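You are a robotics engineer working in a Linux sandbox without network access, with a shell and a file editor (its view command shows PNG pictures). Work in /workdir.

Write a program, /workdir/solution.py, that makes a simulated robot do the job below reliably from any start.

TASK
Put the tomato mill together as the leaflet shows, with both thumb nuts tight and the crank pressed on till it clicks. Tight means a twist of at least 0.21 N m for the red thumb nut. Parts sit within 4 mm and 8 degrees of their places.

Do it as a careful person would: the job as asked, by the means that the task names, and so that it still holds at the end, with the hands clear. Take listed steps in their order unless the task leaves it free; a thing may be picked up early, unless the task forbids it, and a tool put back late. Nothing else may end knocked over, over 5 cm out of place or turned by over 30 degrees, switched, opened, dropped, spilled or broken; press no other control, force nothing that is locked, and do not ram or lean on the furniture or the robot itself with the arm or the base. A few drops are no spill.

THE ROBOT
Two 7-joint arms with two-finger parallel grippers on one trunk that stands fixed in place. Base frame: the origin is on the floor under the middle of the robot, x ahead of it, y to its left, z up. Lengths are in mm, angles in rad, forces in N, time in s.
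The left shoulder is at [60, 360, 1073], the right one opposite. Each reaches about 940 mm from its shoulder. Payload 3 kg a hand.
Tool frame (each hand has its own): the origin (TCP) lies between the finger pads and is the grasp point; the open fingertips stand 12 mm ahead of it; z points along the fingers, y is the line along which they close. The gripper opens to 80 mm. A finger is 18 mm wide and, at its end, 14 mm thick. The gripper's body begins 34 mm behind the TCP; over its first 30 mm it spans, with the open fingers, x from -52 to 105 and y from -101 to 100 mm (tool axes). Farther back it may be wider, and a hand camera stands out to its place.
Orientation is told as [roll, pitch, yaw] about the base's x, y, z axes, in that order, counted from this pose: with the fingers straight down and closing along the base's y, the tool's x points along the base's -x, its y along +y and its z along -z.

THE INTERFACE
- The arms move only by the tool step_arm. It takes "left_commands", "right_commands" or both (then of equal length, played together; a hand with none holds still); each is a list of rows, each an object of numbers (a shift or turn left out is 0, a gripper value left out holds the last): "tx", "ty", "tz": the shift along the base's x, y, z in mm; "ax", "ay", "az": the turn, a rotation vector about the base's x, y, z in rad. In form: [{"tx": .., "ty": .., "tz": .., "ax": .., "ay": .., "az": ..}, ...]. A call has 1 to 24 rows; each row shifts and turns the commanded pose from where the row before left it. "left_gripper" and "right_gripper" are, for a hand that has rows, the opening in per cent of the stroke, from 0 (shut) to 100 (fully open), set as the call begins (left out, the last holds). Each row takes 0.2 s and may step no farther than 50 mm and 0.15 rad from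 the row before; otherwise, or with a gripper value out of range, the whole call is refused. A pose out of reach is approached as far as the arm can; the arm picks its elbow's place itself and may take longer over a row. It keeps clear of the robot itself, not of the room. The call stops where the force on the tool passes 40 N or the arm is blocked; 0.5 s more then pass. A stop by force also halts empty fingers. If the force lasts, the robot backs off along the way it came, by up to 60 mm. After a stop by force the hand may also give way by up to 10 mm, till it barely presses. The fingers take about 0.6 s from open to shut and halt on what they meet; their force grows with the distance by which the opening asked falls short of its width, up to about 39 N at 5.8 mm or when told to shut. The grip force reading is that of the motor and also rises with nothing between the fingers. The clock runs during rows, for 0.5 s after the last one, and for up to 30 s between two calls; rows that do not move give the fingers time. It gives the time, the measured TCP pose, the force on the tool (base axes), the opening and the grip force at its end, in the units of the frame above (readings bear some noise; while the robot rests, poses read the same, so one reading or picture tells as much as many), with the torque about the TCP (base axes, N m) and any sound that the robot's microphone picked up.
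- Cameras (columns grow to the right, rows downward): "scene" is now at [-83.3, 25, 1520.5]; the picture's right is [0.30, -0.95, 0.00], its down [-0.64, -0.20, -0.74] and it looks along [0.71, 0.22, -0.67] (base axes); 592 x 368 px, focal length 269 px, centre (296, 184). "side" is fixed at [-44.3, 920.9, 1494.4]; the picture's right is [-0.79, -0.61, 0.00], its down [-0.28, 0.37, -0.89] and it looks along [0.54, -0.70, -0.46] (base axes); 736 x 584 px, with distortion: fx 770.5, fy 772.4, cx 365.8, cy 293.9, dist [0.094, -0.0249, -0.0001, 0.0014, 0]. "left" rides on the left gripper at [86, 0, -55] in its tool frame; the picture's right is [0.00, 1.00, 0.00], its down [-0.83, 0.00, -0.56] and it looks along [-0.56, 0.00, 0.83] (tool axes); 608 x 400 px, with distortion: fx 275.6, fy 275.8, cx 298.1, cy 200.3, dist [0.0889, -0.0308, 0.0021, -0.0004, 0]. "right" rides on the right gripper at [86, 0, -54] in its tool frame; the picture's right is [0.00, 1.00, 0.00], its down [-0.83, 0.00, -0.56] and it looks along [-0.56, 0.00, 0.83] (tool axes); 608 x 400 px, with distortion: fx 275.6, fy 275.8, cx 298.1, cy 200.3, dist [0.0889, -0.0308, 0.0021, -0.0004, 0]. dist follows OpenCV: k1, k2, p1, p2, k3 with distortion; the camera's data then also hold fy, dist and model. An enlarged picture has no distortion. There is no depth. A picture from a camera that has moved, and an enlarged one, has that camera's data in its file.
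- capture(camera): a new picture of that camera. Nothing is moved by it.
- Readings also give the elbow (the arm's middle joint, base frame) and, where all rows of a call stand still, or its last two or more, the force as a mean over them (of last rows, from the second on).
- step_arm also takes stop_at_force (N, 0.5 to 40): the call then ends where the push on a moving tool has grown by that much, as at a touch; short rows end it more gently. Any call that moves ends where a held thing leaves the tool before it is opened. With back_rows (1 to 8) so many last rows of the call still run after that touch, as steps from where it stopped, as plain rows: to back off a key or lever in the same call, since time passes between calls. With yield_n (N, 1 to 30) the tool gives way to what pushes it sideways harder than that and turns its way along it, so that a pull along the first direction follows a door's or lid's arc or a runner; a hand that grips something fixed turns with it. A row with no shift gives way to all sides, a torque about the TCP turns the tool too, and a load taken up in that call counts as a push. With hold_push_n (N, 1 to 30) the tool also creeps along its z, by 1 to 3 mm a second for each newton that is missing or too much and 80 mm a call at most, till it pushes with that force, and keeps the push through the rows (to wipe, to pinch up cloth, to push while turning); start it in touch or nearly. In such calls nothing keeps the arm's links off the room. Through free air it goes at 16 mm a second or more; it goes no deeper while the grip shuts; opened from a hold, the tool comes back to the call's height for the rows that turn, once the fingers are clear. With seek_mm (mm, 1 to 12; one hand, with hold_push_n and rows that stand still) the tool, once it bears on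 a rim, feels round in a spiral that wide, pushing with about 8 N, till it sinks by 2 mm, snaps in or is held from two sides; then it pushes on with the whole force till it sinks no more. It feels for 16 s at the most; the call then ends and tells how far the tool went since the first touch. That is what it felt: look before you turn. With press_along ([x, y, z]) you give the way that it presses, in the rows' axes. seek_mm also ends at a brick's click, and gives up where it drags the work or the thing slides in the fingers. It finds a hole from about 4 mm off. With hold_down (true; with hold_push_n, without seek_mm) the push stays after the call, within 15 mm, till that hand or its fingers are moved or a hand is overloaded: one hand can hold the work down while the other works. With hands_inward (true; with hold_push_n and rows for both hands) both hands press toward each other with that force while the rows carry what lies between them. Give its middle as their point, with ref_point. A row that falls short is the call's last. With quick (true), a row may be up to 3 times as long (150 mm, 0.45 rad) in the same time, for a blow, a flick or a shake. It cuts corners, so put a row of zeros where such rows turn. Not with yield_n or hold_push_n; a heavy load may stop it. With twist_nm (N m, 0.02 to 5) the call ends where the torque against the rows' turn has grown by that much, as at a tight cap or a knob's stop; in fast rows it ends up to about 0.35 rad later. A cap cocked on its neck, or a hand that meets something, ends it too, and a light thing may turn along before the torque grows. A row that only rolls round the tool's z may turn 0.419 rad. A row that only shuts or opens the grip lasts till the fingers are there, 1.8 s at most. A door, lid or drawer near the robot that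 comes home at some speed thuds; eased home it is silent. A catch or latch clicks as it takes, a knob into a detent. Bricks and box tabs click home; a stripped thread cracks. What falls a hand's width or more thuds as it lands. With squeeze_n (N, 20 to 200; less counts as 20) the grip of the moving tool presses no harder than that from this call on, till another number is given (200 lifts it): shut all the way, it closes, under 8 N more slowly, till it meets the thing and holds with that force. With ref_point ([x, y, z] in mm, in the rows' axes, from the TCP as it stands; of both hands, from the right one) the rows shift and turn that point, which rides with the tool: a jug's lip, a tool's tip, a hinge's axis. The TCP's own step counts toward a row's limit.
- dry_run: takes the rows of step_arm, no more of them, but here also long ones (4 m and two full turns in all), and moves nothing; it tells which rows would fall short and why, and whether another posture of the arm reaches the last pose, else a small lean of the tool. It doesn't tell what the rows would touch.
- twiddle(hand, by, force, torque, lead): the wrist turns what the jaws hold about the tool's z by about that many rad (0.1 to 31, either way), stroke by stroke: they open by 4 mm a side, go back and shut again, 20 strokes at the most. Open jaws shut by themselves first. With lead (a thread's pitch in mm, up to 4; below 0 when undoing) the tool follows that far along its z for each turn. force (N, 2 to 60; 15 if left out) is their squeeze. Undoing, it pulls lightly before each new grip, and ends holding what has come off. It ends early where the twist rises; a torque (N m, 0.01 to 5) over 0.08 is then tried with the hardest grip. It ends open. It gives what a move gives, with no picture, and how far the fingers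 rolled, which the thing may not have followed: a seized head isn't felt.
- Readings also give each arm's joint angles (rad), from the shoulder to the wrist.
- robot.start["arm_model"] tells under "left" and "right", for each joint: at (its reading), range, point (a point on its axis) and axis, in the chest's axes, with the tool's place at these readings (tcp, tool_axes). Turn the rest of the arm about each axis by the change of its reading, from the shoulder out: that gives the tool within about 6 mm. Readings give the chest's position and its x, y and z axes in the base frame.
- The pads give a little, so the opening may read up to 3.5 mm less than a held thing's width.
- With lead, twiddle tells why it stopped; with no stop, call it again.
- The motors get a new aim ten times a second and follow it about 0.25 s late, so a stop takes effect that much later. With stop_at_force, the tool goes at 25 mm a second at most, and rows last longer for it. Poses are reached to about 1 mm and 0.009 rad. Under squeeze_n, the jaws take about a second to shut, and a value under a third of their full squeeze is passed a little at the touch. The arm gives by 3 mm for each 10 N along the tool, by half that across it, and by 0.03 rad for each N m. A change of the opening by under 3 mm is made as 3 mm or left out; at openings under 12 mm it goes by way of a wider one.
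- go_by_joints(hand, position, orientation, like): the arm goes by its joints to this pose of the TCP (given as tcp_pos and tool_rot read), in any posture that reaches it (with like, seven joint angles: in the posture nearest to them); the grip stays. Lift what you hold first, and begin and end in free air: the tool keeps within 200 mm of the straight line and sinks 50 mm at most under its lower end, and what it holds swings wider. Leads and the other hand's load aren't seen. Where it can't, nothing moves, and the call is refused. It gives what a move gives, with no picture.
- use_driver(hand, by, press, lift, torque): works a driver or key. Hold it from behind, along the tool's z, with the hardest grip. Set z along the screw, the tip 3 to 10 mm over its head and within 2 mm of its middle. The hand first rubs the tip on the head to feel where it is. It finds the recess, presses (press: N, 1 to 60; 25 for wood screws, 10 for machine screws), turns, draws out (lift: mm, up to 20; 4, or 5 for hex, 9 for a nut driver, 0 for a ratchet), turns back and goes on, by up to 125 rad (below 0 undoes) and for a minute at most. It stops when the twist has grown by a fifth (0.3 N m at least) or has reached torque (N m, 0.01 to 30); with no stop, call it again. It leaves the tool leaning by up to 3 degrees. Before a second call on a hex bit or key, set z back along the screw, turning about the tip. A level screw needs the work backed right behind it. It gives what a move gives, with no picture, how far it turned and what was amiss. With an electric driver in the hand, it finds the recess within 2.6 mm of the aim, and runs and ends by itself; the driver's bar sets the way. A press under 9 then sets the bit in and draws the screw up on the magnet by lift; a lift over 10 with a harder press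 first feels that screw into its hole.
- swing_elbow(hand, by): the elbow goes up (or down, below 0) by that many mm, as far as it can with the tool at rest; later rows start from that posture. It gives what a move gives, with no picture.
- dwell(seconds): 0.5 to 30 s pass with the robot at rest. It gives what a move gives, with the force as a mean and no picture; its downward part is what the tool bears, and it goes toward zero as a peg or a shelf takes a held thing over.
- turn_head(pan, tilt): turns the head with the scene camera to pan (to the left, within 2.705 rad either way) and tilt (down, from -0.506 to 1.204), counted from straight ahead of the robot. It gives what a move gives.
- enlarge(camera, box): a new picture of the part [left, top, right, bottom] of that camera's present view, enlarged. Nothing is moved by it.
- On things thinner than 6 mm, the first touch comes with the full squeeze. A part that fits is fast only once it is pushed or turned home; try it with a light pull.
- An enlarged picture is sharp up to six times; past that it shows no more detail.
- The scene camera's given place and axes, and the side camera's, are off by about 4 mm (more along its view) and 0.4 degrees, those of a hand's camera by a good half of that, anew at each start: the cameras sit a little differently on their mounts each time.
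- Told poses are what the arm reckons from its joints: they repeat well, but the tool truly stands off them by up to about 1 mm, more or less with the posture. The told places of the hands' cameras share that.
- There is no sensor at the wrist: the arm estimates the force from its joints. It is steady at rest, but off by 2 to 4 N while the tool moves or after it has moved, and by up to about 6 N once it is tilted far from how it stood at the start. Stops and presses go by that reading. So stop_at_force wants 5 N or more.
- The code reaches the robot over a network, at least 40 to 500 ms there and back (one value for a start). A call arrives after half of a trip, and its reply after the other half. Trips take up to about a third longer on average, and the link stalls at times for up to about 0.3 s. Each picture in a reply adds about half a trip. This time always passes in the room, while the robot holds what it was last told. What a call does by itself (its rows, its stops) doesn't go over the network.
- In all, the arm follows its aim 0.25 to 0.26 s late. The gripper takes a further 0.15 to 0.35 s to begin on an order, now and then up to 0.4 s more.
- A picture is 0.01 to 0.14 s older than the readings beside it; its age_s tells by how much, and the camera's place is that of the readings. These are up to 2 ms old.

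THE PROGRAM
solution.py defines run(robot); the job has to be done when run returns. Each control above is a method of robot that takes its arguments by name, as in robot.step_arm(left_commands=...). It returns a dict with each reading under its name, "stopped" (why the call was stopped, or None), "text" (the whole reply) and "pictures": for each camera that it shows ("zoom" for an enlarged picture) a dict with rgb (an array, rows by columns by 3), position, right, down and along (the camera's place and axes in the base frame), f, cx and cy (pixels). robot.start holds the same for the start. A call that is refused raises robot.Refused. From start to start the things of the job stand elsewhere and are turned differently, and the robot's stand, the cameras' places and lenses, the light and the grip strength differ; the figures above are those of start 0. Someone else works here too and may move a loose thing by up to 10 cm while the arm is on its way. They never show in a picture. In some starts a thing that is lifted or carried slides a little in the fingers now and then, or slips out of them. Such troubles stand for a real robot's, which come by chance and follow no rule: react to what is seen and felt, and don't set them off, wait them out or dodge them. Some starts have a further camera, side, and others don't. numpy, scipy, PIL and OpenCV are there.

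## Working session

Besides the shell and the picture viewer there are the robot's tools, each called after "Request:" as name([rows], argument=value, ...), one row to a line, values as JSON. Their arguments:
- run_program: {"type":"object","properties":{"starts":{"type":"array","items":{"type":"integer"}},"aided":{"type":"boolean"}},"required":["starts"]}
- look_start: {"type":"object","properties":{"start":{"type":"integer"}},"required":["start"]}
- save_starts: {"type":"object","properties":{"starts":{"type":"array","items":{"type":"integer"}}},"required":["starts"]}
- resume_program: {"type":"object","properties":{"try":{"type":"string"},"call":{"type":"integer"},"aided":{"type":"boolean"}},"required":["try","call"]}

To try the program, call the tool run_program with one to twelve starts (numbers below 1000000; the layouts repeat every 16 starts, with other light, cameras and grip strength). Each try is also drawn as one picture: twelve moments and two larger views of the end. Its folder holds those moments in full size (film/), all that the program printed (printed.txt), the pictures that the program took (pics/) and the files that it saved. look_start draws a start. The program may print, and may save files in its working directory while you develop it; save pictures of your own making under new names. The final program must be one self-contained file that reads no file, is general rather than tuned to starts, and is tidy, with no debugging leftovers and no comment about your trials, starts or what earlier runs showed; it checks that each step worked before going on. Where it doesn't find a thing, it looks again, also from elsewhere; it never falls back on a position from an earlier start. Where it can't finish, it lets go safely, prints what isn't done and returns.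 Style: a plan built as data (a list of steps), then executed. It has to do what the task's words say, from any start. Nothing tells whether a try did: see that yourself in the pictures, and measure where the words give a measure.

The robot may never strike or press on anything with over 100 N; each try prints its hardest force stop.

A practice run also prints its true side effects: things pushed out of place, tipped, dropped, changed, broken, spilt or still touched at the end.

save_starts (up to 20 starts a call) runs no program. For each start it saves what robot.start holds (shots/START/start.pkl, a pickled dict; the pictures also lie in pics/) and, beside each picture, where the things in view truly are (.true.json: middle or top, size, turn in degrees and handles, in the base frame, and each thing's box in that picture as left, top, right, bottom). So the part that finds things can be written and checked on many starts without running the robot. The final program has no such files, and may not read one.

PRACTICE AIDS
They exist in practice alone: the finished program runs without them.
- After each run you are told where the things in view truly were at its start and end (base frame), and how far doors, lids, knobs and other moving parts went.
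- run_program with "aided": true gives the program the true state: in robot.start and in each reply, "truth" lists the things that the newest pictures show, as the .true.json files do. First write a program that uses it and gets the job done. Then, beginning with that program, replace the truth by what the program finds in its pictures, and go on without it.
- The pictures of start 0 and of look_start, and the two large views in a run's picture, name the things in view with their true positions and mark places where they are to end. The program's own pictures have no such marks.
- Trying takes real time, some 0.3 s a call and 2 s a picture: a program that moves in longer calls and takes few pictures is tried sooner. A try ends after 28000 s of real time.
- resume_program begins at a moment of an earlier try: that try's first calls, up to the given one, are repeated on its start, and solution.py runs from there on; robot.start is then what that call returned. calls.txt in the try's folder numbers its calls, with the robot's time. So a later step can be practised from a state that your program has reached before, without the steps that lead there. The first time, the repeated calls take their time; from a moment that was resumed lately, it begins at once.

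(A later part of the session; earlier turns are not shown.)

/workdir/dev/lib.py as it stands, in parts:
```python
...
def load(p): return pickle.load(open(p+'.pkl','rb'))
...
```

Request:
run_program(starts=[399,397,463,461,479,386,387,388,389])

```text
start 399: the program ran to its end; ended at 1833 s after 891 calls; force stops 0; side effects: none; picture: runs/066_start399/film.png
truly, at the start (base frame, mm): tomato mill bowl middle [580.0, 10.0, 829.0], turned 92.0 degrees; sieve disc middle [526.0, 323.0, 763.0], turned -96.0 degrees; mill rotor middle [742.0, 393.0, 800.0], turned 49.0 degrees; short spring middle [489.0, 433.0, 771.0], turned 30.0 degrees; cross bar middle [695.0, -270.0, 764.0], turned -90.0 degrees; bearing bush middle [390.0, 288.0, 747.0], turned -134.0 degrees; red thumb nut middle [575.0, -362.0, 762.0], turned -72.0 degrees; red thumb nut middle [577.0, -250.0, 762.0], turned -18.0 degrees; mill crank middle [505.0, -191.0, 767.0], turned 41.0 degrees; grey prep board middle [595.0, 30.0, 754.0], turned -90.0 degrees
truly, at the end (base frame, mm): tomato mill bowl middle [580.0, 10.0, 829.0], turned 92.0 degrees; sieve disc middle [551.0, 11.0, 825.0], turned 26.0 degrees; mill rotor middle [550.0, 10.0, 872.0], turned 90.0 degrees; short spring middle [551.0, 9.0, 871.0], turned -96.0 degrees; cross bar middle [551.0, 10.0, 891.0], turned -89.0 degrees; bearing bush middle [550.0, 9.0, 897.0], turned 159.0 degrees; red thumb nut middle [548.0, 120.0, 902.0], turned -31.0 degrees; red thumb nut middle [554.0, -100.0, 902.0], turned 39.0 degrees; mill crank middle [551.0, -25.0, 927.0], turned -90.0 degrees
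second nut: the second nut is not where it was
The mill is put together.
end cpu 151 MB 257

start 397: the program ran to its end; ended at 1799 s after 893 calls; force stops 0; side effects: none; picture: runs/066_start397/film.png
truly, at the start (base frame, mm): tomato mill bowl middle [551.0, -20.0, 829.0], turned -90.0 degrees; sieve disc middle [399.0, 282.0, 763.0], turned 63.0 degrees; mill rotor middle [710.0, 337.0, 797.0], turned -162.0 degrees; short spring middle [584.0, 390.0, 771.0], turned -141.0 degrees; cross bar middle [645.0, -320.0, 764.0], turned -90.0 degrees; bearing bush middle [344.0, 165.0, 747.0], turned -177.0 degrees; red thumb nut middle [573.0, -210.0, 762.0], turned 135.0 degrees; red thumb nut middle [387.0, -199.0, 762.0], turned -171.0 degrees; mill crank middle [466.0, -370.0, 767.0], turned -54.0 degrees; grey prep board middle [545.0, -20.0, 754.0], turned -90.0 degrees
truly, at the end (base frame, mm): tomato mill bowl middle [550.0, -20.0, 829.0], turned -91.0 degrees; sieve disc middle [579.0, -20.0, 825.0], turned 173.0 degrees; mill rotor middle [579.0, -21.0, 871.0], turned -96.0 degrees; short spring middle [580.0, -22.0, 871.0], turned -90.0 degrees; cross bar middle [579.0, -19.0, 891.0], turned -91.0 degrees; bearing bush middle [580.0, -21.0, 897.0], turned -113.0 degrees; red thumb nut middle [577.0, -130.0, 902.0], turned 51.0 degrees; red thumb nut middle [581.0, 90.0, 902.0], turned 55.0 degrees; mill crank middle [577.0, -54.0, 928.0], turned -94.0 degrees
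disc: the disc has slipped out
The mill is put together.
end cpu 149 MB 263

start 463: the program ran to its end; ended at 1993 s after 949 calls; force stops 0; side effects: none; picture: runs/066_start463/film.png
truly, at the start (base frame, mm): tomato mill bowl middle [580.0, 10.0, 829.0], turned 92.0 degrees; sieve disc middle [526.0, 323.0, 763.0], turned -96.0 degrees; mill rotor middle [743.0, 393.0, 800.0], turned 49.0 degrees; short spring middle [489.0, 433.0, 771.0], turned 30.0 degrees; cross bar middle [695.0, -270.0, 764.0], turned -90.0 degrees; bearing bush middle [390.0, 287.0, 747.0], turned -134.0 degrees; red thumb nut middle [575.0, -362.0, 762.0], turned -72.0 degrees; red thumb nut middle [577.0, -250.0, 762.0], turned -19.0 degrees; mill crank middle [505.0, -191.0, 767.0], turned 41.0 degrees; grey prep board middle [595.0, 30.0, 754.0], turned -90.0 degrees
truly, at the end (base frame, mm): tomato mill bowl middle [577.0, 8.0, 829.0], turned 90.0 degrees; sieve disc middle [548.0, 8.0, 825.0], turned -70.0 degrees; mill rotor middle [548.0, 10.0, 871.0], turned 89.0 degrees; short spring middle [549.0, 8.0, 872.0], turned -112.0 degrees; cross bar middle [549.0, 9.0, 891.0], turned -90.0 degrees; bearing bush middle [548.0, 10.0, 896.0], turned 158.0 degrees; red thumb nut middle [548.0, -102.0, 902.0], turned 177.0 degrees; red thumb nut middle [548.0, 118.0, 902.0], turned 30.0 degrees; mill crank middle [549.0, 43.0, 927.0], turned 90.0 degrees
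bush: the bush has slipped out
crank: the crank is not where it was
The mill is put together.
end cpu 174 MB 260

start 461: the program ran to its end; ended at 1492 s after 788 calls; force stops 0; side effects: none; picture: runs/066_start461/film.png
truly, at the start (base frame, mm): tomato mill bowl middle [551.0, -20.0, 829.0], turned -90.0 degrees; sieve disc middle [399.0, 282.0, 763.0], turned 63.0 degrees; mill rotor middle [710.0, 337.0, 797.0], turned -162.0 degrees; short spring middle [584.0, 390.0, 771.0], turned -141.0 degrees; cross bar middle [645.0, -320.0, 764.0], turned -90.0 degrees; bearing bush middle [344.0, 165.0, 747.0], turned -177.0 degrees; red thumb nut middle [573.0, -210.0, 762.0], turned 135.0 degrees; red thumb nut middle [387.0, -199.0, 762.0], turned -171.0 degrees; mill crank middle [466.0, -370.0, 767.0], turned -54.0 degrees; grey prep board middle [545.0, -20.0, 754.0], turned -90.0 degrees; leaflet middle [905.0, -274.0, 873.0], turned -90.0 degrees
truly, at the end (base frame, mm): tomato mill bowl middle [550.0, -21.0, 829.0], turned -91.0 degrees; sieve disc middle [579.0, -20.0, 825.0], turned -117.0 degrees; mill rotor middle [579.0, -22.0, 871.0], turned -92.0 degrees; short spring middle [579.0, -20.0, 872.0], turned -59.0 degrees; cross bar middle [579.0, -21.0, 891.0], turned -91.0 degrees; bearing bush middle [579.0, -23.0, 896.0], turned 156.0 degrees; red thumb nut middle [577.0, -131.0, 902.0], turned 95.0 degrees; red thumb nut middle [580.0, 89.0, 902.0], turned 56.0 degrees; mill crank middle [578.0, -56.0, 927.0], turned -91.0 degrees
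The mill is put together.
end cpu 143 MB 257

start 479: the program ran to its end; ended at 1566 s after 800 calls; force stops 0; side effects: none; picture: runs/066_start479/film.png
truly, at the start (base frame, mm): tomato mill bowl middle [580.0, 10.0, 829.0], turned 92.0 degrees; sieve disc middle [526.0, 323.0, 763.0], turned -96.0 degrees; mill rotor middle [742.0, 393.0, 800.0], turned 49.0 degrees; short spring middle [489.0, 433.0, 771.0], turned 30.0 degrees; cross bar middle [695.0, -270.0, 764.0], turned -90.0 degrees; bearing bush middle [390.0, 288.0, 747.0], turned -134.0 degrees; red thumb nut middle [575.0, -362.0, 762.0], turned -72.0 degrees; red thumb nut middle [577.0, -250.0, 762.0], turned -18.0 degrees; mill crank middle [505.0, -191.0, 767.0], turned 41.0 degrees
truly, at the end (base frame, mm): tomato mill bowl middle [580.0, 10.0, 829.0], turned 90.0 degrees; sieve disc middle [552.0, 11.0, 825.0], turned -53.0 degrees; mill rotor middle [551.0, 12.0, 872.0], turned 89.0 degrees; short spring middle [551.0, 11.0, 872.0], turned -16.0 degrees; cross bar middle [552.0, 11.0, 891.0], turned -90.0 degrees; bearing bush middle [551.0, 11.0, 897.0], turned 157.0 degrees; red thumb nut middle [551.0, 120.0, 902.0], turned 127.0 degrees; red thumb nut middle [551.0, -100.0, 902.0], turned 21.0 degrees; mill crank middle [518.0, 2.0, 927.0], turned -165.0 degrees; window handle middle [57.0, -629.0, 1427.0], turned to 0.0 degrees (shut 0.0, open 90.0)
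truly, parts that move: window handle turns from 0 (shut) to 90 (open) degrees: 0 at the start, 0 to 0 on the way, 0 at the end
The mill is put together.
end cpu 140 MB 246

start 386: the program ran to its end; ended at 1579 s after 809 calls; force stops 0; side effects: none; picture: runs/066_start386/film.png
truly, at the start (base frame, mm): tomato mill bowl middle [601.0, -20.0, 829.0], turned -90.0 degrees; sieve disc middle [475.0, 354.0, 763.0], turned -58.0 degrees; mill rotor middle [770.0, 260.0, 790.0], turned 2.0 degrees; short spring middle [642.0, 131.0, 771.0], turned 5.0 degrees; cross bar middle [695.0, -320.0, 764.0], turned -90.0 degrees; bearing bush middle [722.0, 350.0, 761.0], turned 75.0 degrees; red thumb nut middle [547.0, -296.0, 762.0], turned -177.0 degrees; red thumb nut middle [564.0, -358.0, 762.0], turned -158.0 degrees; mill crank middle [428.0, -265.0, 759.0], turned -165.0 degrees
truly, at the end (base frame, mm): tomato mill bowl middle [600.0, -22.0, 829.0], turned -92.0 degrees; sieve disc middle [629.0, -22.0, 825.0], turned -39.0 degrees; mill rotor middle [629.0, -24.0, 871.0], turned -92.0 degrees; short spring middle [629.0, -22.0, 871.0], turned -84.0 degrees; cross bar middle [629.0, -22.0, 891.0], turned -91.0 degrees; bearing bush middle [629.0, -23.0, 897.0], turned 66.0 degrees; red thumb nut middle [626.0, -132.0, 902.0], turned 42.0 degrees; red thumb nut middle [632.0, 88.0, 902.0], turned -152.0 degrees; mill crank middle [628.0, -57.0, 928.0], turned -91.0 degrees
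first nut: the fingers did not get the first nut
The mill is put together.
end cpu 152 MB 262

start 387: the program ran to its end; ended at 1746 s after 862 calls; force stops 0; side effects: none; picture: runs/066_start387/film.png
truly, at the start (base frame, mm): tomato mill bowl middle [501.0, 30.0, 829.0], turned -90.0 degrees; sieve disc middle [392.0, 287.0, 763.0], turned -122.0 degrees; mill rotor middle [679.0, 307.0, 793.0], turned -160.0 degrees; short spring middle [399.0, 407.0, 771.0], turned 75.0 degrees; cross bar middle [595.0, -270.0, 764.0], turned -90.0 degrees; bearing bush middle [650.0, 392.0, 761.0], turned -4.0 degrees; red thumb nut middle [422.0, -316.0, 762.0], turned -127.0 degrees; red thumb nut middle [541.0, -182.0, 762.0], turned -54.0 degrees; mill crank middle [532.0, -351.0, 767.0], turned 109.0 degrees; leaflet middle [790.0, -213.0, 873.0], turned -90.0 degrees
truly, at the end (base frame, mm): tomato mill bowl middle [503.0, 30.0, 829.0], turned -92.0 degrees; sieve disc middle [532.0, 30.0, 825.0], turned -8.0 degrees; mill rotor middle [531.0, 28.0, 871.0], turned -91.0 degrees; short spring middle [531.0, 30.0, 872.0], turned 85.0 degrees; cross bar middle [532.0, 30.0, 891.0], turned -92.0 degrees; bearing bush middle [531.0, 28.0, 896.0], turned -25.0 degrees; red thumb nut middle [536.0, 139.0, 902.0], turned 103.0 degrees; red thumb nut middle [528.0, -81.0, 902.0], turned -167.0 degrees; mill crank middle [529.0, -5.0, 927.0], turned -91.0 degrees
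disc: the disc is not where it was
The mill is put together.
end cpu 145 MB 269

start 388: the program ran to its end; ended at 1558 s after 781 calls; force stops 0; side effects: none; picture: runs/066_start388/film.png
truly, at the start (base frame, mm): tomato mill bowl middle [701.0, 30.0, 829.0], turned -90.0 degrees; sieve disc middle [545.0, 299.0, 763.0], turned -160.0 degrees; mill rotor middle [815.0, 247.0, 800.0], turned 5.0 degrees; short spring middle [789.0, 422.0, 771.0], turned -143.0 degrees; cross bar middle [795.0, -270.0, 764.0], turned -90.0 degrees; bearing bush middle [822.0, 362.0, 761.0], turned 48.0 degrees; red thumb nut middle [578.0, -188.0, 762.0], turned 80.0 degrees; red thumb nut middle [518.0, -152.0, 755.0], turned -90.0 degrees; mill crank middle [573.0, -290.0, 767.0], turned -114.0 degrees
truly, at the end (base frame, mm): tomato mill bowl middle [699.0, 30.0, 829.0], turned -91.0 degrees; sieve disc middle [728.0, 30.0, 825.0], turned -27.0 degrees; mill rotor middle [728.0, 28.0, 871.0], turned -89.0 degrees; short spring middle [727.0, 29.0, 872.0], turned 163.0 degrees; cross bar middle [728.0, 29.0, 891.0], turned -91.0 degrees; bearing bush middle [728.0, 28.0, 897.0], turned -24.0 degrees; red thumb nut middle [731.0, 139.0, 902.0], turned -65.0 degrees; red thumb nut middle [725.0, -81.0, 902.0], turned -164.0 degrees; mill crank middle [728.0, -6.0, 927.0], turned -89.0 degrees
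The mill is put together.
end cpu 141 MB 261

start 389: the program ran to its end; ended at 2148 s after 934 calls; force stops 0; side effects: none; picture: runs/066_start389/film.png
truly, at the start (base frame, mm): tomato mill bowl middle [584.0, -52.0, 824.0], turned 177.0 degrees; sieve disc middle [595.0, 254.0, 763.0], turned -90.0 degrees; mill rotor middle [672.0, 412.0, 800.0], turned 160.0 degrees; short spring middle [539.0, 376.0, 771.0], turned -14.0 degrees; cross bar middle [771.0, -295.0, 764.0], turned -90.0 degrees; bearing bush middle [783.0, 405.0, 761.0], turned 120.0 degrees; red thumb nut middle [529.0, -321.0, 762.0], turned -12.0 degrees; red thumb nut middle [604.0, -281.0, 762.0], turned -151.0 degrees; mill crank middle [613.0, -353.0, 767.0], turned 37.0 degrees; grey prep board middle [670.0, 5.0, 754.0], turned -90.0 degrees
truly, at the end (base frame, mm): tomato mill bowl middle [581.0, -53.0, 824.0], turned 177.0 degrees; sieve disc middle [580.0, -81.0, 821.0], turned 133.0 degrees; mill rotor middle [574.0, -79.0, 867.0], turned 175.0 degrees; short spring middle [574.0, -78.0, 867.0], turned -171.0 degrees; cross bar middle [574.0, -79.0, 887.0], turned -2.0 degrees; bearing bush middle [573.0, -77.0, 892.0], turned 20.0 degrees; red thumb nut middle [465.0, -73.0, 889.0], turned 87.0 degrees; red thumb nut middle [684.0, -84.0, 906.0], turned 2.0 degrees; mill crank middle [537.0, -73.0, 920.0], turned 177.0 degrees
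rotor: the rotor has slipped out
second nut: the second nut is not where it was
The mill is put together.
end cpu 171 MB 252
```

```bash
cd /workdir; cat /tmp/noise1.txt | cut -c1-330; grep "MOVE crank" runs/066_start{479,399,463}/log.txt runs/065_start384/log.txt | cut -c1-200; grep "MOVE rotor" runs/065_start384/log.txt | cut -c1-200; grep -B3 -A6 "fingers did not" runs/066_start386/log.txt | cut -c1-200
```

```text
0 065_start384 disc:1111 rotor:1111 spring:1111 bar:1111 bush:1111 first:2222 second:1122 crank:2222 88s
1 065_start385 disc:1111 rotor:1111 spring:1111 bar:1111 bush:1111 first:1111 second:1111 crank:2222 38s
2 052_start354 disc:1111 rotor:1111 spring:1111 bar:1111 bush:1111 first:1111 second:1111 crank:2222 56s
3 052_start355 disc:1111 rotor:1111 spring:1111 bar:1111 bush:1111 first:1111 second:1111 crank:2222 24s
4 040_start212 disc:1111 rotor:1111 spring:1111 bar:1111 bush:1111 first:1111 second:2222 crank:2222 30s
5 040_start213 disc:1111 rotor:1111 spring:1111 bar:1111 bush:1111 first:1111 second:1111 crank:2222 34s
6 040_start214 disc:1111 rotor:1111 spring:1111 bar:1111 bush:1111 first:1211 second:1111 crank:2222 41s
7 030_start23 disc:1111 rotor:1111 spring:1111 bar:1111 bush:1111 first:1111 second:2222 crank:2222 59s
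8 033_start24 disc:1111 rotor:1111 spring:1111 bar:1111 bush:1111 first:1111 second:1111 crank:2222 24s
9 065_start377 disc:1111 rotor:1111 spring:1111 bar:1111 bush:1111 first:1111 second:1111 crank:2222 19s
10 040_start218 disc:1111 rotor:1111 spring:1111 bar:1111 bush:1111 first:1111 second:1111 crank:2222 21s
11 033_start43 disc:1111 rotor:1111 spring:1111 bar:1111 bush:1111 first:1111 second:1111 crank:2222 26s
12 065_start380 disc:1111 rotor:1111 spring:1111 bar:1111 bush:1111 first:1111 second:1111 crank:2222 53s
13 065_start381 disc:1111 rotor:1111 spring:1111 bar:1111 bush:3333 first:1111 second:1111 crank:2232 43s
14 065_start382 disc:1111 rotor:1111 spring:1111 bar:1111 bush:1111 first:1111 second:1111 crank:2222 76s
15 033_start31 disc:1111 rotor:1111 spring:1111 bar:1111 bush:3333 first:1111 second:1111 crank:2222 36s
runs/066_start479/log.txt:[715] MOVE crank right c4.3 ask 35 [ 537. -180.  772.] lean 47u yaw -48 -> relay t0 [ 517. -306.  789.] lean 35d yaw 150 1.5s
runs/066_start479/log.txt:[742] MOVE crank right c2.4 ask 0 [ 547. -250.  767.] lean 0 yaw 58 -> FIT [551.  10. 918.] lean 0 yaw 15 0.4s
runs/066_start399/log.txt:[803] MOVE crank right c4.2 ask 35 [ 537. -179.  772.] lean 47u yaw -48 -> relay t0 [ 519. -306.  789.] lean 35d yaw 150 1.5s
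runs/066_start399/log.txt:[830] MOVE crank right c2.3 ask 0 [ 549. -250.  768.] lean 0 yaw 57 -> FIT [552.  11. 919.] lean 0 yaw 92 0.4s
runs/066_start463/log.txt:[776] MOVE crank right c4.2 ask 35 [ 536. -180.  772.] lean 47u yaw -48 -> relay t0 [ 518. -305.  788.] lean 35d yaw 150 1.6s
runs/066_start463/log.txt:[803] MOVE crank right c2.3 ask 0 [ 549. -251.  767.] lean 0 yaw 55 -> FIT [548.   8. 919.] lean 0 yaw 90 0.4s
runs/066_start463/log.txt:[891] MOVE crank right c0.2 ask 0 [ 572. -285.  768.] lean 0 yaw -68 -> FIT [548.   8. 918.] lean 0 yaw 90 0.6s
runs/065_start384/log.txt:[931] MOVE crank right c5.1 ask 40 [ 609. -232.  771.] lean 42u yaw 4 -> relay t5 [ 611. -338.  790.] lean 35d yaw 150 1.4s
runs/065_start384/log.txt:[955] MOVE crank right c0.4 ask 0 [ 644. -285.  768.] lean 0 yaw 57 -> FIT [722.  -1. 919.] lean 0 yaw 91 0.4s
[213] MOVE rotor left c2.9 ask 40 [870. 282. 820.] lean 10u yaw -164 -> FIT [721.  -1. 901.] lean 40u yaw -175 11.5s
[513]    TOP bowl [630.1   89.72 904.88] d [ 0.11 -0.23 -0.03]
[519]    confirm 0.82 n1 d [ 0.04 -0.32  0.69] r [ 0.01 -0.13 -0.08]
[525]    * step_arm ['stop_at_force'] right [563.8, -358.6, 786.4] F [2.6, -1.1, 0.7] M [0.3, 0.35, -0.1] gap 45.9 {'stopped': 'the force on the tool changed by as much as was asked; the commanded pos
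[527] SETBACK Setback('the fingers did not get the first nut')
[535]   id 0.76 bowl [629.5 -19.7 753.3] tilt 0.3 yaw -90.0
[535] STEP first nut
[542]   id 0.83 nut [ 563.7 -358.1  754.2] tilt 0.0 yaw -0.6
[542] MOVE first nut right c0.4 ask 0 [ 564. -358.  770.] lean 0 yaw 135 -> FIT [630.  90. 909.] lean 0 yaw -179 0.4s
[549]   id 0.75 bowl [629.3 -19.8 753.8] tilt 0.4 yaw -90.0
[559]    mark 0.53 n1 d [-1.22 -1.27 -1.95] r [ 0.04  0.03 -0.  ]
```

```bash
cd /workdir && ls start0/pics pics data | head -70; ls shots/0/pics; python3 -c "
import json;d=json.load(open('shots/0/pics/000_scene.true.json'));print(json.dumps(d)[:1500])"; grep -n -i "leaflet" -l runs/00*/solution.py | head; ls /tmp/*.png | head -30
```

```text
data:
0.pkl
1.pkl
10.pkl
11.pkl
12.pkl
13.pkl
14.pkl
15.pkl
2.pkl
3.pkl
4.pkl
5.pkl
6.pkl
7.pkl
8.pkl
9.pkl
cases.pkl
fit0.pkl
fit8.pkl

pics:

start0/pics:
000_left.json
000_left.png
000_right.json
000_right.png
000_scene.json
000_scene.png
000_side.json
000_side.png
000_left.json
000_left.png
000_left.true.json
000_right.json
000_right.png
000_right.true.json
000_scene.json
000_scene.png
000_scene.true.json
000_side.json
000_side.png
000_side.true.json
{"time_s": 0.0, "things": [{"name": "tomato mill bowl", "centre": [692.0, -1.0, 829.0], "size": [252.0, 284.0, 151.0], "yaw": -90.0, "tilt": 0, "foot_top_z": [754.0, 905.0], "box": [333, 159, 404, 216]}, {"name": "sieve disc", "centre": [607.0, 222.0, 763.0], "size": [113.0, 113.0, 18.0], "yaw": 97.0, "tilt": 0, "foot_top_z": [754.0, 772.0], "box": [286, 197, 315, 219]}, {"name": "mill rotor", "centre": [853.0, 274.0, 796.0], "size": [101.0, 101.0, 99.0], "yaw": 167.0, "tilt": 37, "foot_top_z": [714.0, 877.0], "box": [295, 150, 318, 173]}, {"name": "short spring", "centre": [843.0, 355.0, 771.0], "size":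 [17.0, 17.0, 34.0], "yaw": -109.0, "tilt": 0, "foot_top_z": [754.0, 788.0]}, {"name": "cross bar", "centre": [788.0, -301.0, 764.0], "size": [252.0, 26.0, 5.0], "yaw": -90.0, "tilt": 0, "foot_top_z": [762.0, 767.0], "box": [408, 194, 478, 213]}, {"name": "bearing bush", "centre": [675.0, 396.0, 761.0], "size": [24.0, 24.0, 15.0], "yaw": -55.0, "tilt": 0, "foot_top_z": [754.0, 769.0]}, {"name": "red thumb nut", "centre": [667.0, -287.0, 762.0], "size": [30.0, 30.0, 17.0], "yaw": -138.0, "tilt": 0, "foot_top_z": [754.0, 771.0], "box": [436, 221, 446, 230]}, {"name": "red thumb nut", "centre": [683.0, -175.0, 762.0], "size": [30.0, 30.0, 17.0], "yaw": -3.0, "tilt": 0, "foot_top_z": [754.0, 771.0], "box": [404, 211, 413, 219]}, {"name": "mill crank", "centre": [599.0, -264.0, 767.0], "size": [86.0, 25.0, 45.0], "yaw": 93.0, "tilt": 82, "foot_top_z": [749.0, 784.0], "box": [421, 2
/tmp/a.png
/tmp/b.png
/tmp/c.png
/tmp/scenes0.png
/tmp/scenes1.pnggrep: runs/00*/solution.py: No such file or directory
```

View /workdir/start0/pics/000_side.png

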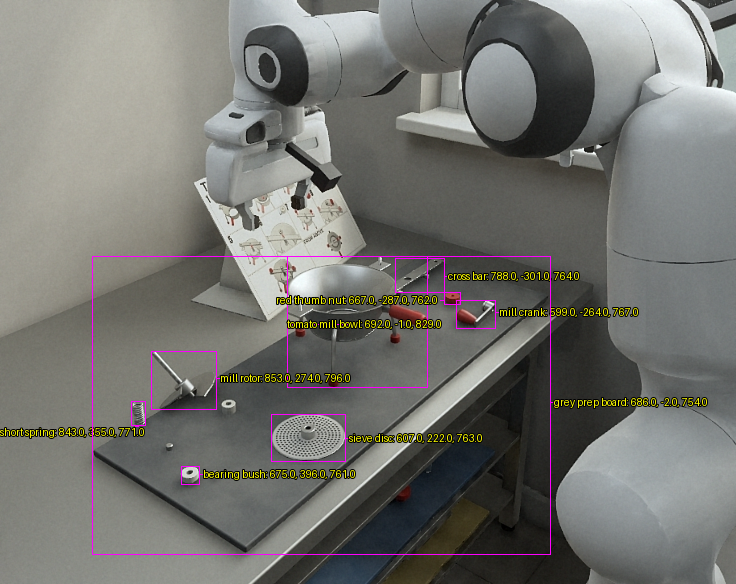

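Request:
run_program(starts=[390,391,392,393,394,395,396,398,464,465])

```text
start 390: the program ran to its end; ended at 1484 s after 769 calls; force stops 0; side effects: none; picture: runs/067_start390/film.png
truly, at the start (base frame, mm): tomato mill bowl middle [551.0, -20.0, 829.0], turned -90.0 degrees; sieve disc middle [441.0, 214.0, 763.0], turned -20.0 degrees; mill rotor middle [700.0, 329.0, 803.0], turned 42.0 degrees; short spring middle [696.0, 235.0, 771.0], turned 7.0 degrees; cross bar middle [645.0, -320.0, 764.0], turned -90.0 degrees; bearing bush middle [489.0, 322.0, 761.0], turned -22.0 degrees; red thumb nut middle [535.0, -194.0, 762.0], turned 167.0 degrees; red thumb nut middle [387.0, -203.0, 762.0], turned 10.0 degrees; mill crank middle [381.0, -267.0, 760.0], turned -134.0 degrees; grey prep board middle [545.0, -20.0, 754.0], turned -90.0 degrees
truly, at the end (base frame, mm): tomato mill bowl middle [552.0, -21.0, 829.0], turned -91.0 degrees; sieve disc middle [581.0, -22.0, 825.0], turned -21.0 degrees; mill rotor middle [581.0, -23.0, 871.0], turned -94.0 degrees; short spring middle [581.0, -22.0, 871.0], turned 22.0 degrees; cross bar middle [581.0, -21.0, 891.0], turned -91.0 degrees; bearing bush middle [581.0, -22.0, 896.0], turned 67.0 degrees; red thumb nut middle [583.0, 88.0, 902.0], turned 149.0 degrees; red thumb nut middle [578.0, -132.0, 902.0], turned -126.0 degrees; mill crank middle [578.0, -55.0, 928.0], turned -94.0 degrees
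The mill is put together.
end cpu 141 MB 247

start 391: the program ran to its end; ended at 1666 s after 866 calls; force stops 0; side effects: none; picture: runs/067_start391/film.png
truly, at the start (base frame, mm): tomato mill bowl middle [494.0, 11.0, 829.0], turned -91.0 degrees; sieve disc middle [372.0, 248.0, 763.0], turned 25.0 degrees; mill rotor middle [676.0, 237.0, 793.0], turned 110.0 degrees; short spring middle [394.0, 357.0, 771.0], turned 10.0 degrees; cross bar middle [584.0, -290.0, 764.0], turned -91.0 degrees; bearing bush middle [615.0, 339.0, 761.0], turned 162.0 degrees; red thumb nut middle [498.0, -153.0, 762.0], turned -119.0 degrees; red thumb nut middle [523.0, -239.0, 762.0], turned -177.0 degrees; mill crank middle [438.0, -321.0, 767.0], turned -151.0 degrees; leaflet middle [806.0, -210.0, 873.0], turned -91.0 degrees
truly, at the end (base frame, mm): tomato mill bowl middle [493.0, 11.0, 829.0], turned -91.0 degrees; sieve disc middle [522.0, 11.0, 825.0], turned 84.0 degrees; mill rotor middle [522.0, 9.0, 872.0], turned -91.0 degrees; short spring middle [521.0, 9.0, 872.0], turned 20.0 degrees; cross bar middle [522.0, 10.0, 891.0], turned -91.0 degrees; bearing bush middle [523.0, 9.0, 897.0], turned 164.0 degrees; red thumb nut middle [519.0, -100.0, 902.0], turned -141.0 degrees; red thumb nut middle [524.0, 120.0, 902.0], turned 41.0 degrees; mill crank middle [522.0, -25.0, 927.0], turned -91.0 degrees
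second nut: the second nut is not where it was
The mill is put together.
end cpu 162 MB 265

start 392: the program ran to its end; ended at 1722 s after 760 calls; force stops 0; side effects: none; picture: runs/067_start392/film.png
truly, at the start (base frame, mm): tomato mill bowl middle [545.0, 42.0, 829.0], turned -90.0 degrees; sieve disc middle [385.0, 275.0, 763.0], turned -27.0 degrees; mill rotor middle [694.0, 260.0, 798.0], turned 76.0 degrees; short spring middle [688.0, 369.0, 771.0], turned -14.0 degrees; cross bar middle [641.0, -257.0, 764.0], turned -90.0 degrees; bearing bush middle [391.0, 378.0, 761.0], turned 9.0 degrees; red thumb nut middle [450.0, -297.0, 762.0], turned -15.0 degrees; red thumb nut middle [531.0, -266.0, 762.0], turned -34.0 degrees; mill crank middle [430.0, -221.0, 767.0], turned -55.0 degrees; leaflet middle [865.0, -293.0, 873.0], turned -90.0 degrees; grey prep board middle [539.0, 42.0, 754.0], turned -90.0 degrees
truly, at the end (base frame, mm): tomato mill bowl middle [545.0, 43.0, 829.0], turned -91.0 degrees; sieve disc middle [575.0, 43.0, 825.0], turned -39.0 degrees; mill rotor middle [575.0, 42.0, 871.0], turned -90.0 degrees; short spring middle [575.0, 43.0, 872.0], turned 64.0 degrees; cross bar middle [574.0, 43.0, 891.0], turned -91.0 degrees; bearing bush middle [575.0, 42.0, 896.0], turned 23.0 degrees; red thumb nut middle [576.0, 152.0, 902.0], turned -113.0 degrees; red thumb nut middle [573.0, -68.0, 902.0], turned 175.0 degrees; mill crank middle [576.0, 8.0, 927.0], turned -89.0 degrees
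The mill is put together.
end cpu 142 MB 264

start 393: the program ran to its end; ended at 1534 s after 846 calls; force stops 0; side effects: none; picture: runs/067_start393/film.png
truly, at the start (base frame, mm): tomato mill bowl middle [525.0, 47.0, 829.0], turned 175.0 degrees; sieve disc middle [491.0, 307.0, 763.0], turned -168.0 degrees; mill rotor middle [697.0, 415.0, 802.0], turned -23.0 degrees; short spring middle [498.0, 411.0, 771.0], turned -64.0 degrees; cross bar middle [677.0, -270.0, 764.0], turned -90.0 degrees; bearing bush middle [687.0, 287.0, 761.0], turned -59.0 degrees; red thumb nut middle [529.0, -338.0, 762.0], turned -102.0 degrees; red thumb nut middle [468.0, -296.0, 762.0], turned 129.0 degrees; mill crank middle [536.0, -194.0, 767.0], turned -36.0 degrees
truly, at the end (base frame, mm): tomato mill bowl middle [524.0, 46.0, 829.0], turned 175.0 degrees; sieve disc middle [522.0, 17.0, 825.0], turned 37.0 degrees; mill rotor middle [520.0, 17.0, 871.0], turned -177.0 degrees; short spring middle [523.0, 17.0, 872.0], turned -7.0 degrees; cross bar middle [522.0, 17.0, 891.0], turned -5.0 degrees; bearing bush middle [520.0, 17.0, 896.0], turned -119.0 degrees; red thumb nut middle [412.0, 26.0, 902.0], turned 94.0 degrees; red thumb nut middle [631.0, 8.0, 902.0], turned -121.0 degrees; mill crank middle [487.0, 15.0, 927.0], turned -177.0 degrees; window handle middle [57.0, -629.0, 1427.0], turned to 0.0 degrees (shut 0.0, open 90.0)
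truly, parts that move: window handle turns from 0 (shut) to 90 (open) degrees: 0 at the start, 0 to 0 on the way, 0 at the end
second nut: the second nut is not where it was
The mill is put together.
end cpu 149 MB 261

start 394: the program ran to its end; ended at 1701 s after 974 calls; force stops 0; side effects: none; picture: runs/067_start394/film.png
truly, at the start (base frame, mm): tomato mill bowl middle [533.0, -29.0, 829.0], turned -88.0 degrees; sieve disc middle [383.0, 347.0, 763.0], turned -74.0 degrees; mill rotor middle [699.0, 269.0, 794.0], turned -125.0 degrees; short spring middle [637.0, 369.0, 771.0], turned 59.0 degrees; cross bar middle [636.0, -327.0, 764.0], turned -88.0 degrees; bearing bush middle [635.0, 133.0, 761.0], turned -177.0 degrees; red thumb nut middle [507.0, -204.0, 762.0], turned -117.0 degrees; red thumb nut middle [554.0, -405.0, 762.0], turned -101.0 degrees; mill crank middle [475.0, -324.0, 767.0], turned 43.0 degrees; grey prep board middle [527.0, -30.0, 754.0], turned -88.0 degrees
truly, at the end (base frame, mm): tomato mill bowl middle [532.0, -31.0, 829.0], turned -89.0 degrees; sieve disc middle [561.0, -29.0, 825.0], turned 31.0 degrees; mill rotor middle [561.0, -32.0, 871.0], turned -90.0 degrees; short spring middle [562.0, -30.0, 872.0], turned 128.0 degrees; cross bar middle [562.0, -31.0, 891.0], turned -89.0 degrees; bearing bush middle [561.0, -32.0, 896.0], turned -110.0 degrees; red thumb nut middle [559.0, 80.0, 902.0], turned 127.0 degrees; red thumb nut middle [563.0, -140.0, 902.0], turned 63.0 degrees; mill crank middle [562.0, -65.0, 927.0], turned -90.0 degrees
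bar: the bar does not go down
bush: the bush has slipped out
The mill is put together.
end cpu 167 MB 262

start 395: the program ran to its end; ended at 1285 s after 799 calls; force stops 0; side effects: none; picture: runs/067_start395/film.png
truly, at the start (base frame, mm): tomato mill bowl middle [492.0, -31.0, 829.0], turned -91.0 degrees; sieve disc middle [346.0, 247.0, 763.0], turned 94.0 degrees; mill rotor middle [690.0, 355.0, 786.0], turned 85.0 degrees; short spring middle [369.0, 148.0, 771.0], turned 122.0 degrees; cross bar middle [581.0, -333.0, 764.0], turned -91.0 degrees; bearing bush middle [538.0, 385.0, 761.0], turned 175.0 degrees; red thumb nut middle [464.0, -202.0, 762.0], turned 63.0 degrees; red thumb nut middle [456.0, -295.0, 762.0], turned -14.0 degrees; mill crank middle [489.0, -404.0, 767.0], turned 155.0 degrees; grey prep board middle [486.0, -31.0, 754.0], turned -91.0 degrees
truly, at the end (base frame, mm): tomato mill bowl middle [492.0, -31.0, 829.0], turned -91.0 degrees; sieve disc middle [521.0, -32.0, 825.0], turned 20.0 degrees; mill rotor middle [813.0, 24.0, 765.0], turned -95.0 degrees; short spring middle [369.0, 148.0, 771.0], turned 122.0 degrees; cross bar middle [581.0, -333.0, 764.0], turned -91.0 degrees; bearing bush middle [538.0, 385.0, 761.0], turned 175.0 degrees; red thumb nut middle [464.0, -202.0, 762.0], turned 63.0 degrees; red thumb nut middle [456.0, -295.0, 762.0], turned -14.0 degrees; mill crank middle [489.0, -404.0, 767.0], turned 155.0 degrees
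rotor: the rotor has slipped out
rotor: no hand can get at the rotor
rotor: no hand can get at the rotor
rotor: no hand can get at the rotor
rotor: no hand can get at the rotor
rotor: no hand can get at the rotor
rotor: no hand can get at the rotor
rotor: no hand can get at the rotor
rotor: no hand can get at the rotor
rotor: no hand can get at the rotor
rotor: no hand can get at the rotor
rotor: no hand can get at the rotor
rotor: no hand can get at the rotor
rotor: no hand can get at the rotor
rotor: no hand can get at the rotor
rotor: no hand can get at the rotor
rotor: no hand can get at the rotor
rotor: no hand can get at the rotor
rotor: no hand can get at the rotor
rotor: no hand can get at the rotor
Not fitted: rotor, spring, bar, bush, first nut, second nut, crank
end cpu 352 MB 262

start 396: the program ran to its end; ended at 1765 s after 854 calls; force stops 0; side effects: none; picture: runs/067_start396/film.png
truly, at the start (base frame, mm): tomato mill bowl middle [501.0, 30.0, 829.0], turned -90.0 degrees; sieve disc middle [394.0, 410.0, 763.0], turned 13.0 degrees; mill rotor middle [395.0, 275.0, 800.0], turned -108.0 degrees; short spring middle [528.0, 432.0, 771.0], turned 42.0 degrees; cross bar middle [595.0, -270.0, 764.0], turned -90.0 degrees; bearing bush middle [587.0, 199.0, 761.0], turned -36.0 degrees; red thumb nut middle [324.0, -82.0, 752.0], turned -22.0 degrees; red thumb nut middle [504.0, -334.0, 762.0], turned 8.0 degrees; mill crank middle [366.0, -275.0, 767.0], turned -177.0 degrees; grey prep board middle [495.0, 30.0, 754.0], turned -90.0 degrees; leaflet middle [859.0, -231.0, 873.0], turned -101.0 degrees
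truly, at the end (base frame, mm): tomato mill bowl middle [498.0, 29.0, 829.0], turned -92.0 degrees; sieve disc middle [527.0, 28.0, 825.0], turned 80.0 degrees; mill rotor middle [527.0, 27.0, 871.0], turned -92.0 degrees; short spring middle [527.0, 27.0, 871.0], turned -142.0 degrees; cross bar middle [528.0, 29.0, 891.0], turned -92.0 degrees; bearing bush middle [527.0, 28.0, 897.0], turned 14.0 degrees; red thumb nut middle [523.0, -81.0, 902.0], turned 10.0 degrees; red thumb nut middle [531.0, 138.0, 902.0], turned -121.0 degrees; mill crank middle [527.0, -6.0, 928.0], turned -91.0 degrees
bush: the bush is not where it was
The mill is put together.
end cpu 160 MB 261

start 398: the program ran to its end; ended at 1552 s after 834 calls; force stops 0; side effects: none; picture: runs/067_start398/film.png
truly, at the start (base frame, mm): tomato mill bowl middle [637.0, -74.0, 829.0], turned -89.0 degrees; sieve disc middle [547.0, 149.0, 763.0], turned 3.0 degrees; mill rotor middle [682.0, 314.0, 801.0], turned -44.0 degrees; short spring middle [641.0, 83.0, 771.0], turned -139.0 degrees; cross bar middle [738.0, -372.0, 764.0], turned -89.0 degrees; bearing bush middle [506.0, 333.0, 761.0], turned 65.0 degrees; red thumb nut middle [483.0, -249.0, 762.0], turned 105.0 degrees; red thumb nut middle [663.0, -406.0, 762.0], turned 137.0 degrees; mill crank middle [667.0, -322.0, 767.0], turned 26.0 degrees; grey prep board middle [631.0, -74.0, 754.0], turned -89.0 degrees
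truly, at the end (base frame, mm): tomato mill bowl middle [636.0, -74.0, 829.0], turned -89.0 degrees; sieve disc middle [665.0, -73.0, 825.0], turned -102.0 degrees; mill rotor middle [665.0, -74.0, 871.0], turned -89.0 degrees; short spring middle [666.0, -72.0, 871.0], turned -74.0 degrees; cross bar middle [665.0, -74.0, 891.0], turned -89.0 degrees; bearing bush middle [665.0, -73.0, 896.0], turned 159.0 degrees; red thumb nut middle [666.0, -183.0, 902.0], turned -38.0 degrees; red thumb nut middle [663.0, 37.0, 902.0], turned -169.0 degrees; mill crank middle [666.0, -107.0, 928.0], turned -89.0 degrees
second nut: the second nut is not where it was
The mill is put together.
end cpu 167 MB 264

start 464: the program ran to its end; ended at 1904 s after 818 calls; force stops 0; side effects: none; picture: runs/067_start464/film.png
truly, at the start (base frame, mm): tomato mill bowl middle [692.0, -1.0, 829.0], turned -90.0 degrees; sieve disc middle [607.0, 222.0, 763.0], turned 97.0 degrees; mill rotor middle [853.0, 274.0, 796.0], turned 167.0 degrees; short spring middle [843.0, 355.0, 771.0], turned -109.0 degrees; cross bar middle [788.0, -301.0, 764.0], turned -90.0 degrees; bearing bush middle [675.0, 396.0, 761.0], turned -55.0 degrees; red thumb nut middle [667.0, -287.0, 762.0], turned -138.0 degrees; red thumb nut middle [683.0, -175.0, 762.0], turned -3.0 degrees; mill crank middle [599.0, -264.0, 767.0], turned 93.0 degrees; grey prep board middle [686.0, -2.0, 754.0], turned -90.0 degrees
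truly, at the end (base frame, mm): tomato mill bowl middle [691.0, 1.0, 829.0], turned -93.0 degrees; sieve disc middle [719.0, 0.0, 825.0], turned 51.0 degrees; mill rotor middle [720.0, -1.0, 872.0], turned 163.0 degrees; short spring middle [722.0, -2.0, 872.0], turned 58.0 degrees; cross bar middle [720.0, 0.0, 891.0], turned -93.0 degrees; bearing bush middle [721.0, -1.0, 897.0], turned -70.0 degrees; red thumb nut middle [715.0, -110.0, 902.0], turned 105.0 degrees; red thumb nut middle [725.0, 110.0, 902.0], turned 112.0 degrees; mill crank middle [754.0, -11.0, 927.0], turned -17.0 degrees
first nut: the left hand did not get there (None)
The mill is put together.
end cpu 163 MB 262

start 465: the program ran to its end; ended at 1582 s after 761 calls; force stops 0; side effects: none; picture: runs/067_start465/film.png
truly, at the start (base frame, mm): tomato mill bowl middle [651.0, -20.0, 829.0], turned -90.0 degrees; sieve disc middle [634.0, 233.0, 763.0], turned 113.0 degrees; mill rotor middle [749.0, 393.0, 800.0], turned 99.0 degrees; short spring middle [777.0, 149.0, 771.0], turned 3.0 degrees; cross bar middle [745.0, -320.0, 764.0], turned -90.0 degrees; bearing bush middle [530.0, 366.0, 761.0], turned -70.0 degrees; red thumb nut middle [575.0, -188.0, 762.0], turned -3.0 degrees; red thumb nut middle [697.0, -324.0, 762.0], turned -105.0 degrees; mill crank middle [502.0, -325.0, 767.0], turned -102.0 degrees
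truly, at the end (base frame, mm): tomato mill bowl middle [650.0, -20.0, 829.0], turned -94.0 degrees; sieve disc middle [679.0, -22.0, 825.0], turned 155.0 degrees; mill rotor middle [679.0, -24.0, 871.0], turned -95.0 degrees; short spring middle [679.0, -22.0, 872.0], turned -95.0 degrees; cross bar middle [679.0, -23.0, 891.0], turned -94.0 degrees; bearing bush middle [679.0, -24.0, 897.0], turned 19.0 degrees; red thumb nut middle [687.0, 87.0, 902.0], turned 31.0 degrees; red thumb nut middle [671.0, -132.0, 902.0], turned 123.0 degrees; mill crank middle [676.0, -58.0, 927.0], turned -94.0 degrees; window handle middle [106.0, -679.0, 1427.0], turned to 0.0 degrees (shut 0.0, open 90.0)
truly, parts that move: window handle turns from 0 (shut) to 90 (open) degrees: 0 at the start, 0 to 0 on the way, 0 at the end
The mill is put together.
end cpu 145 MB 261
```

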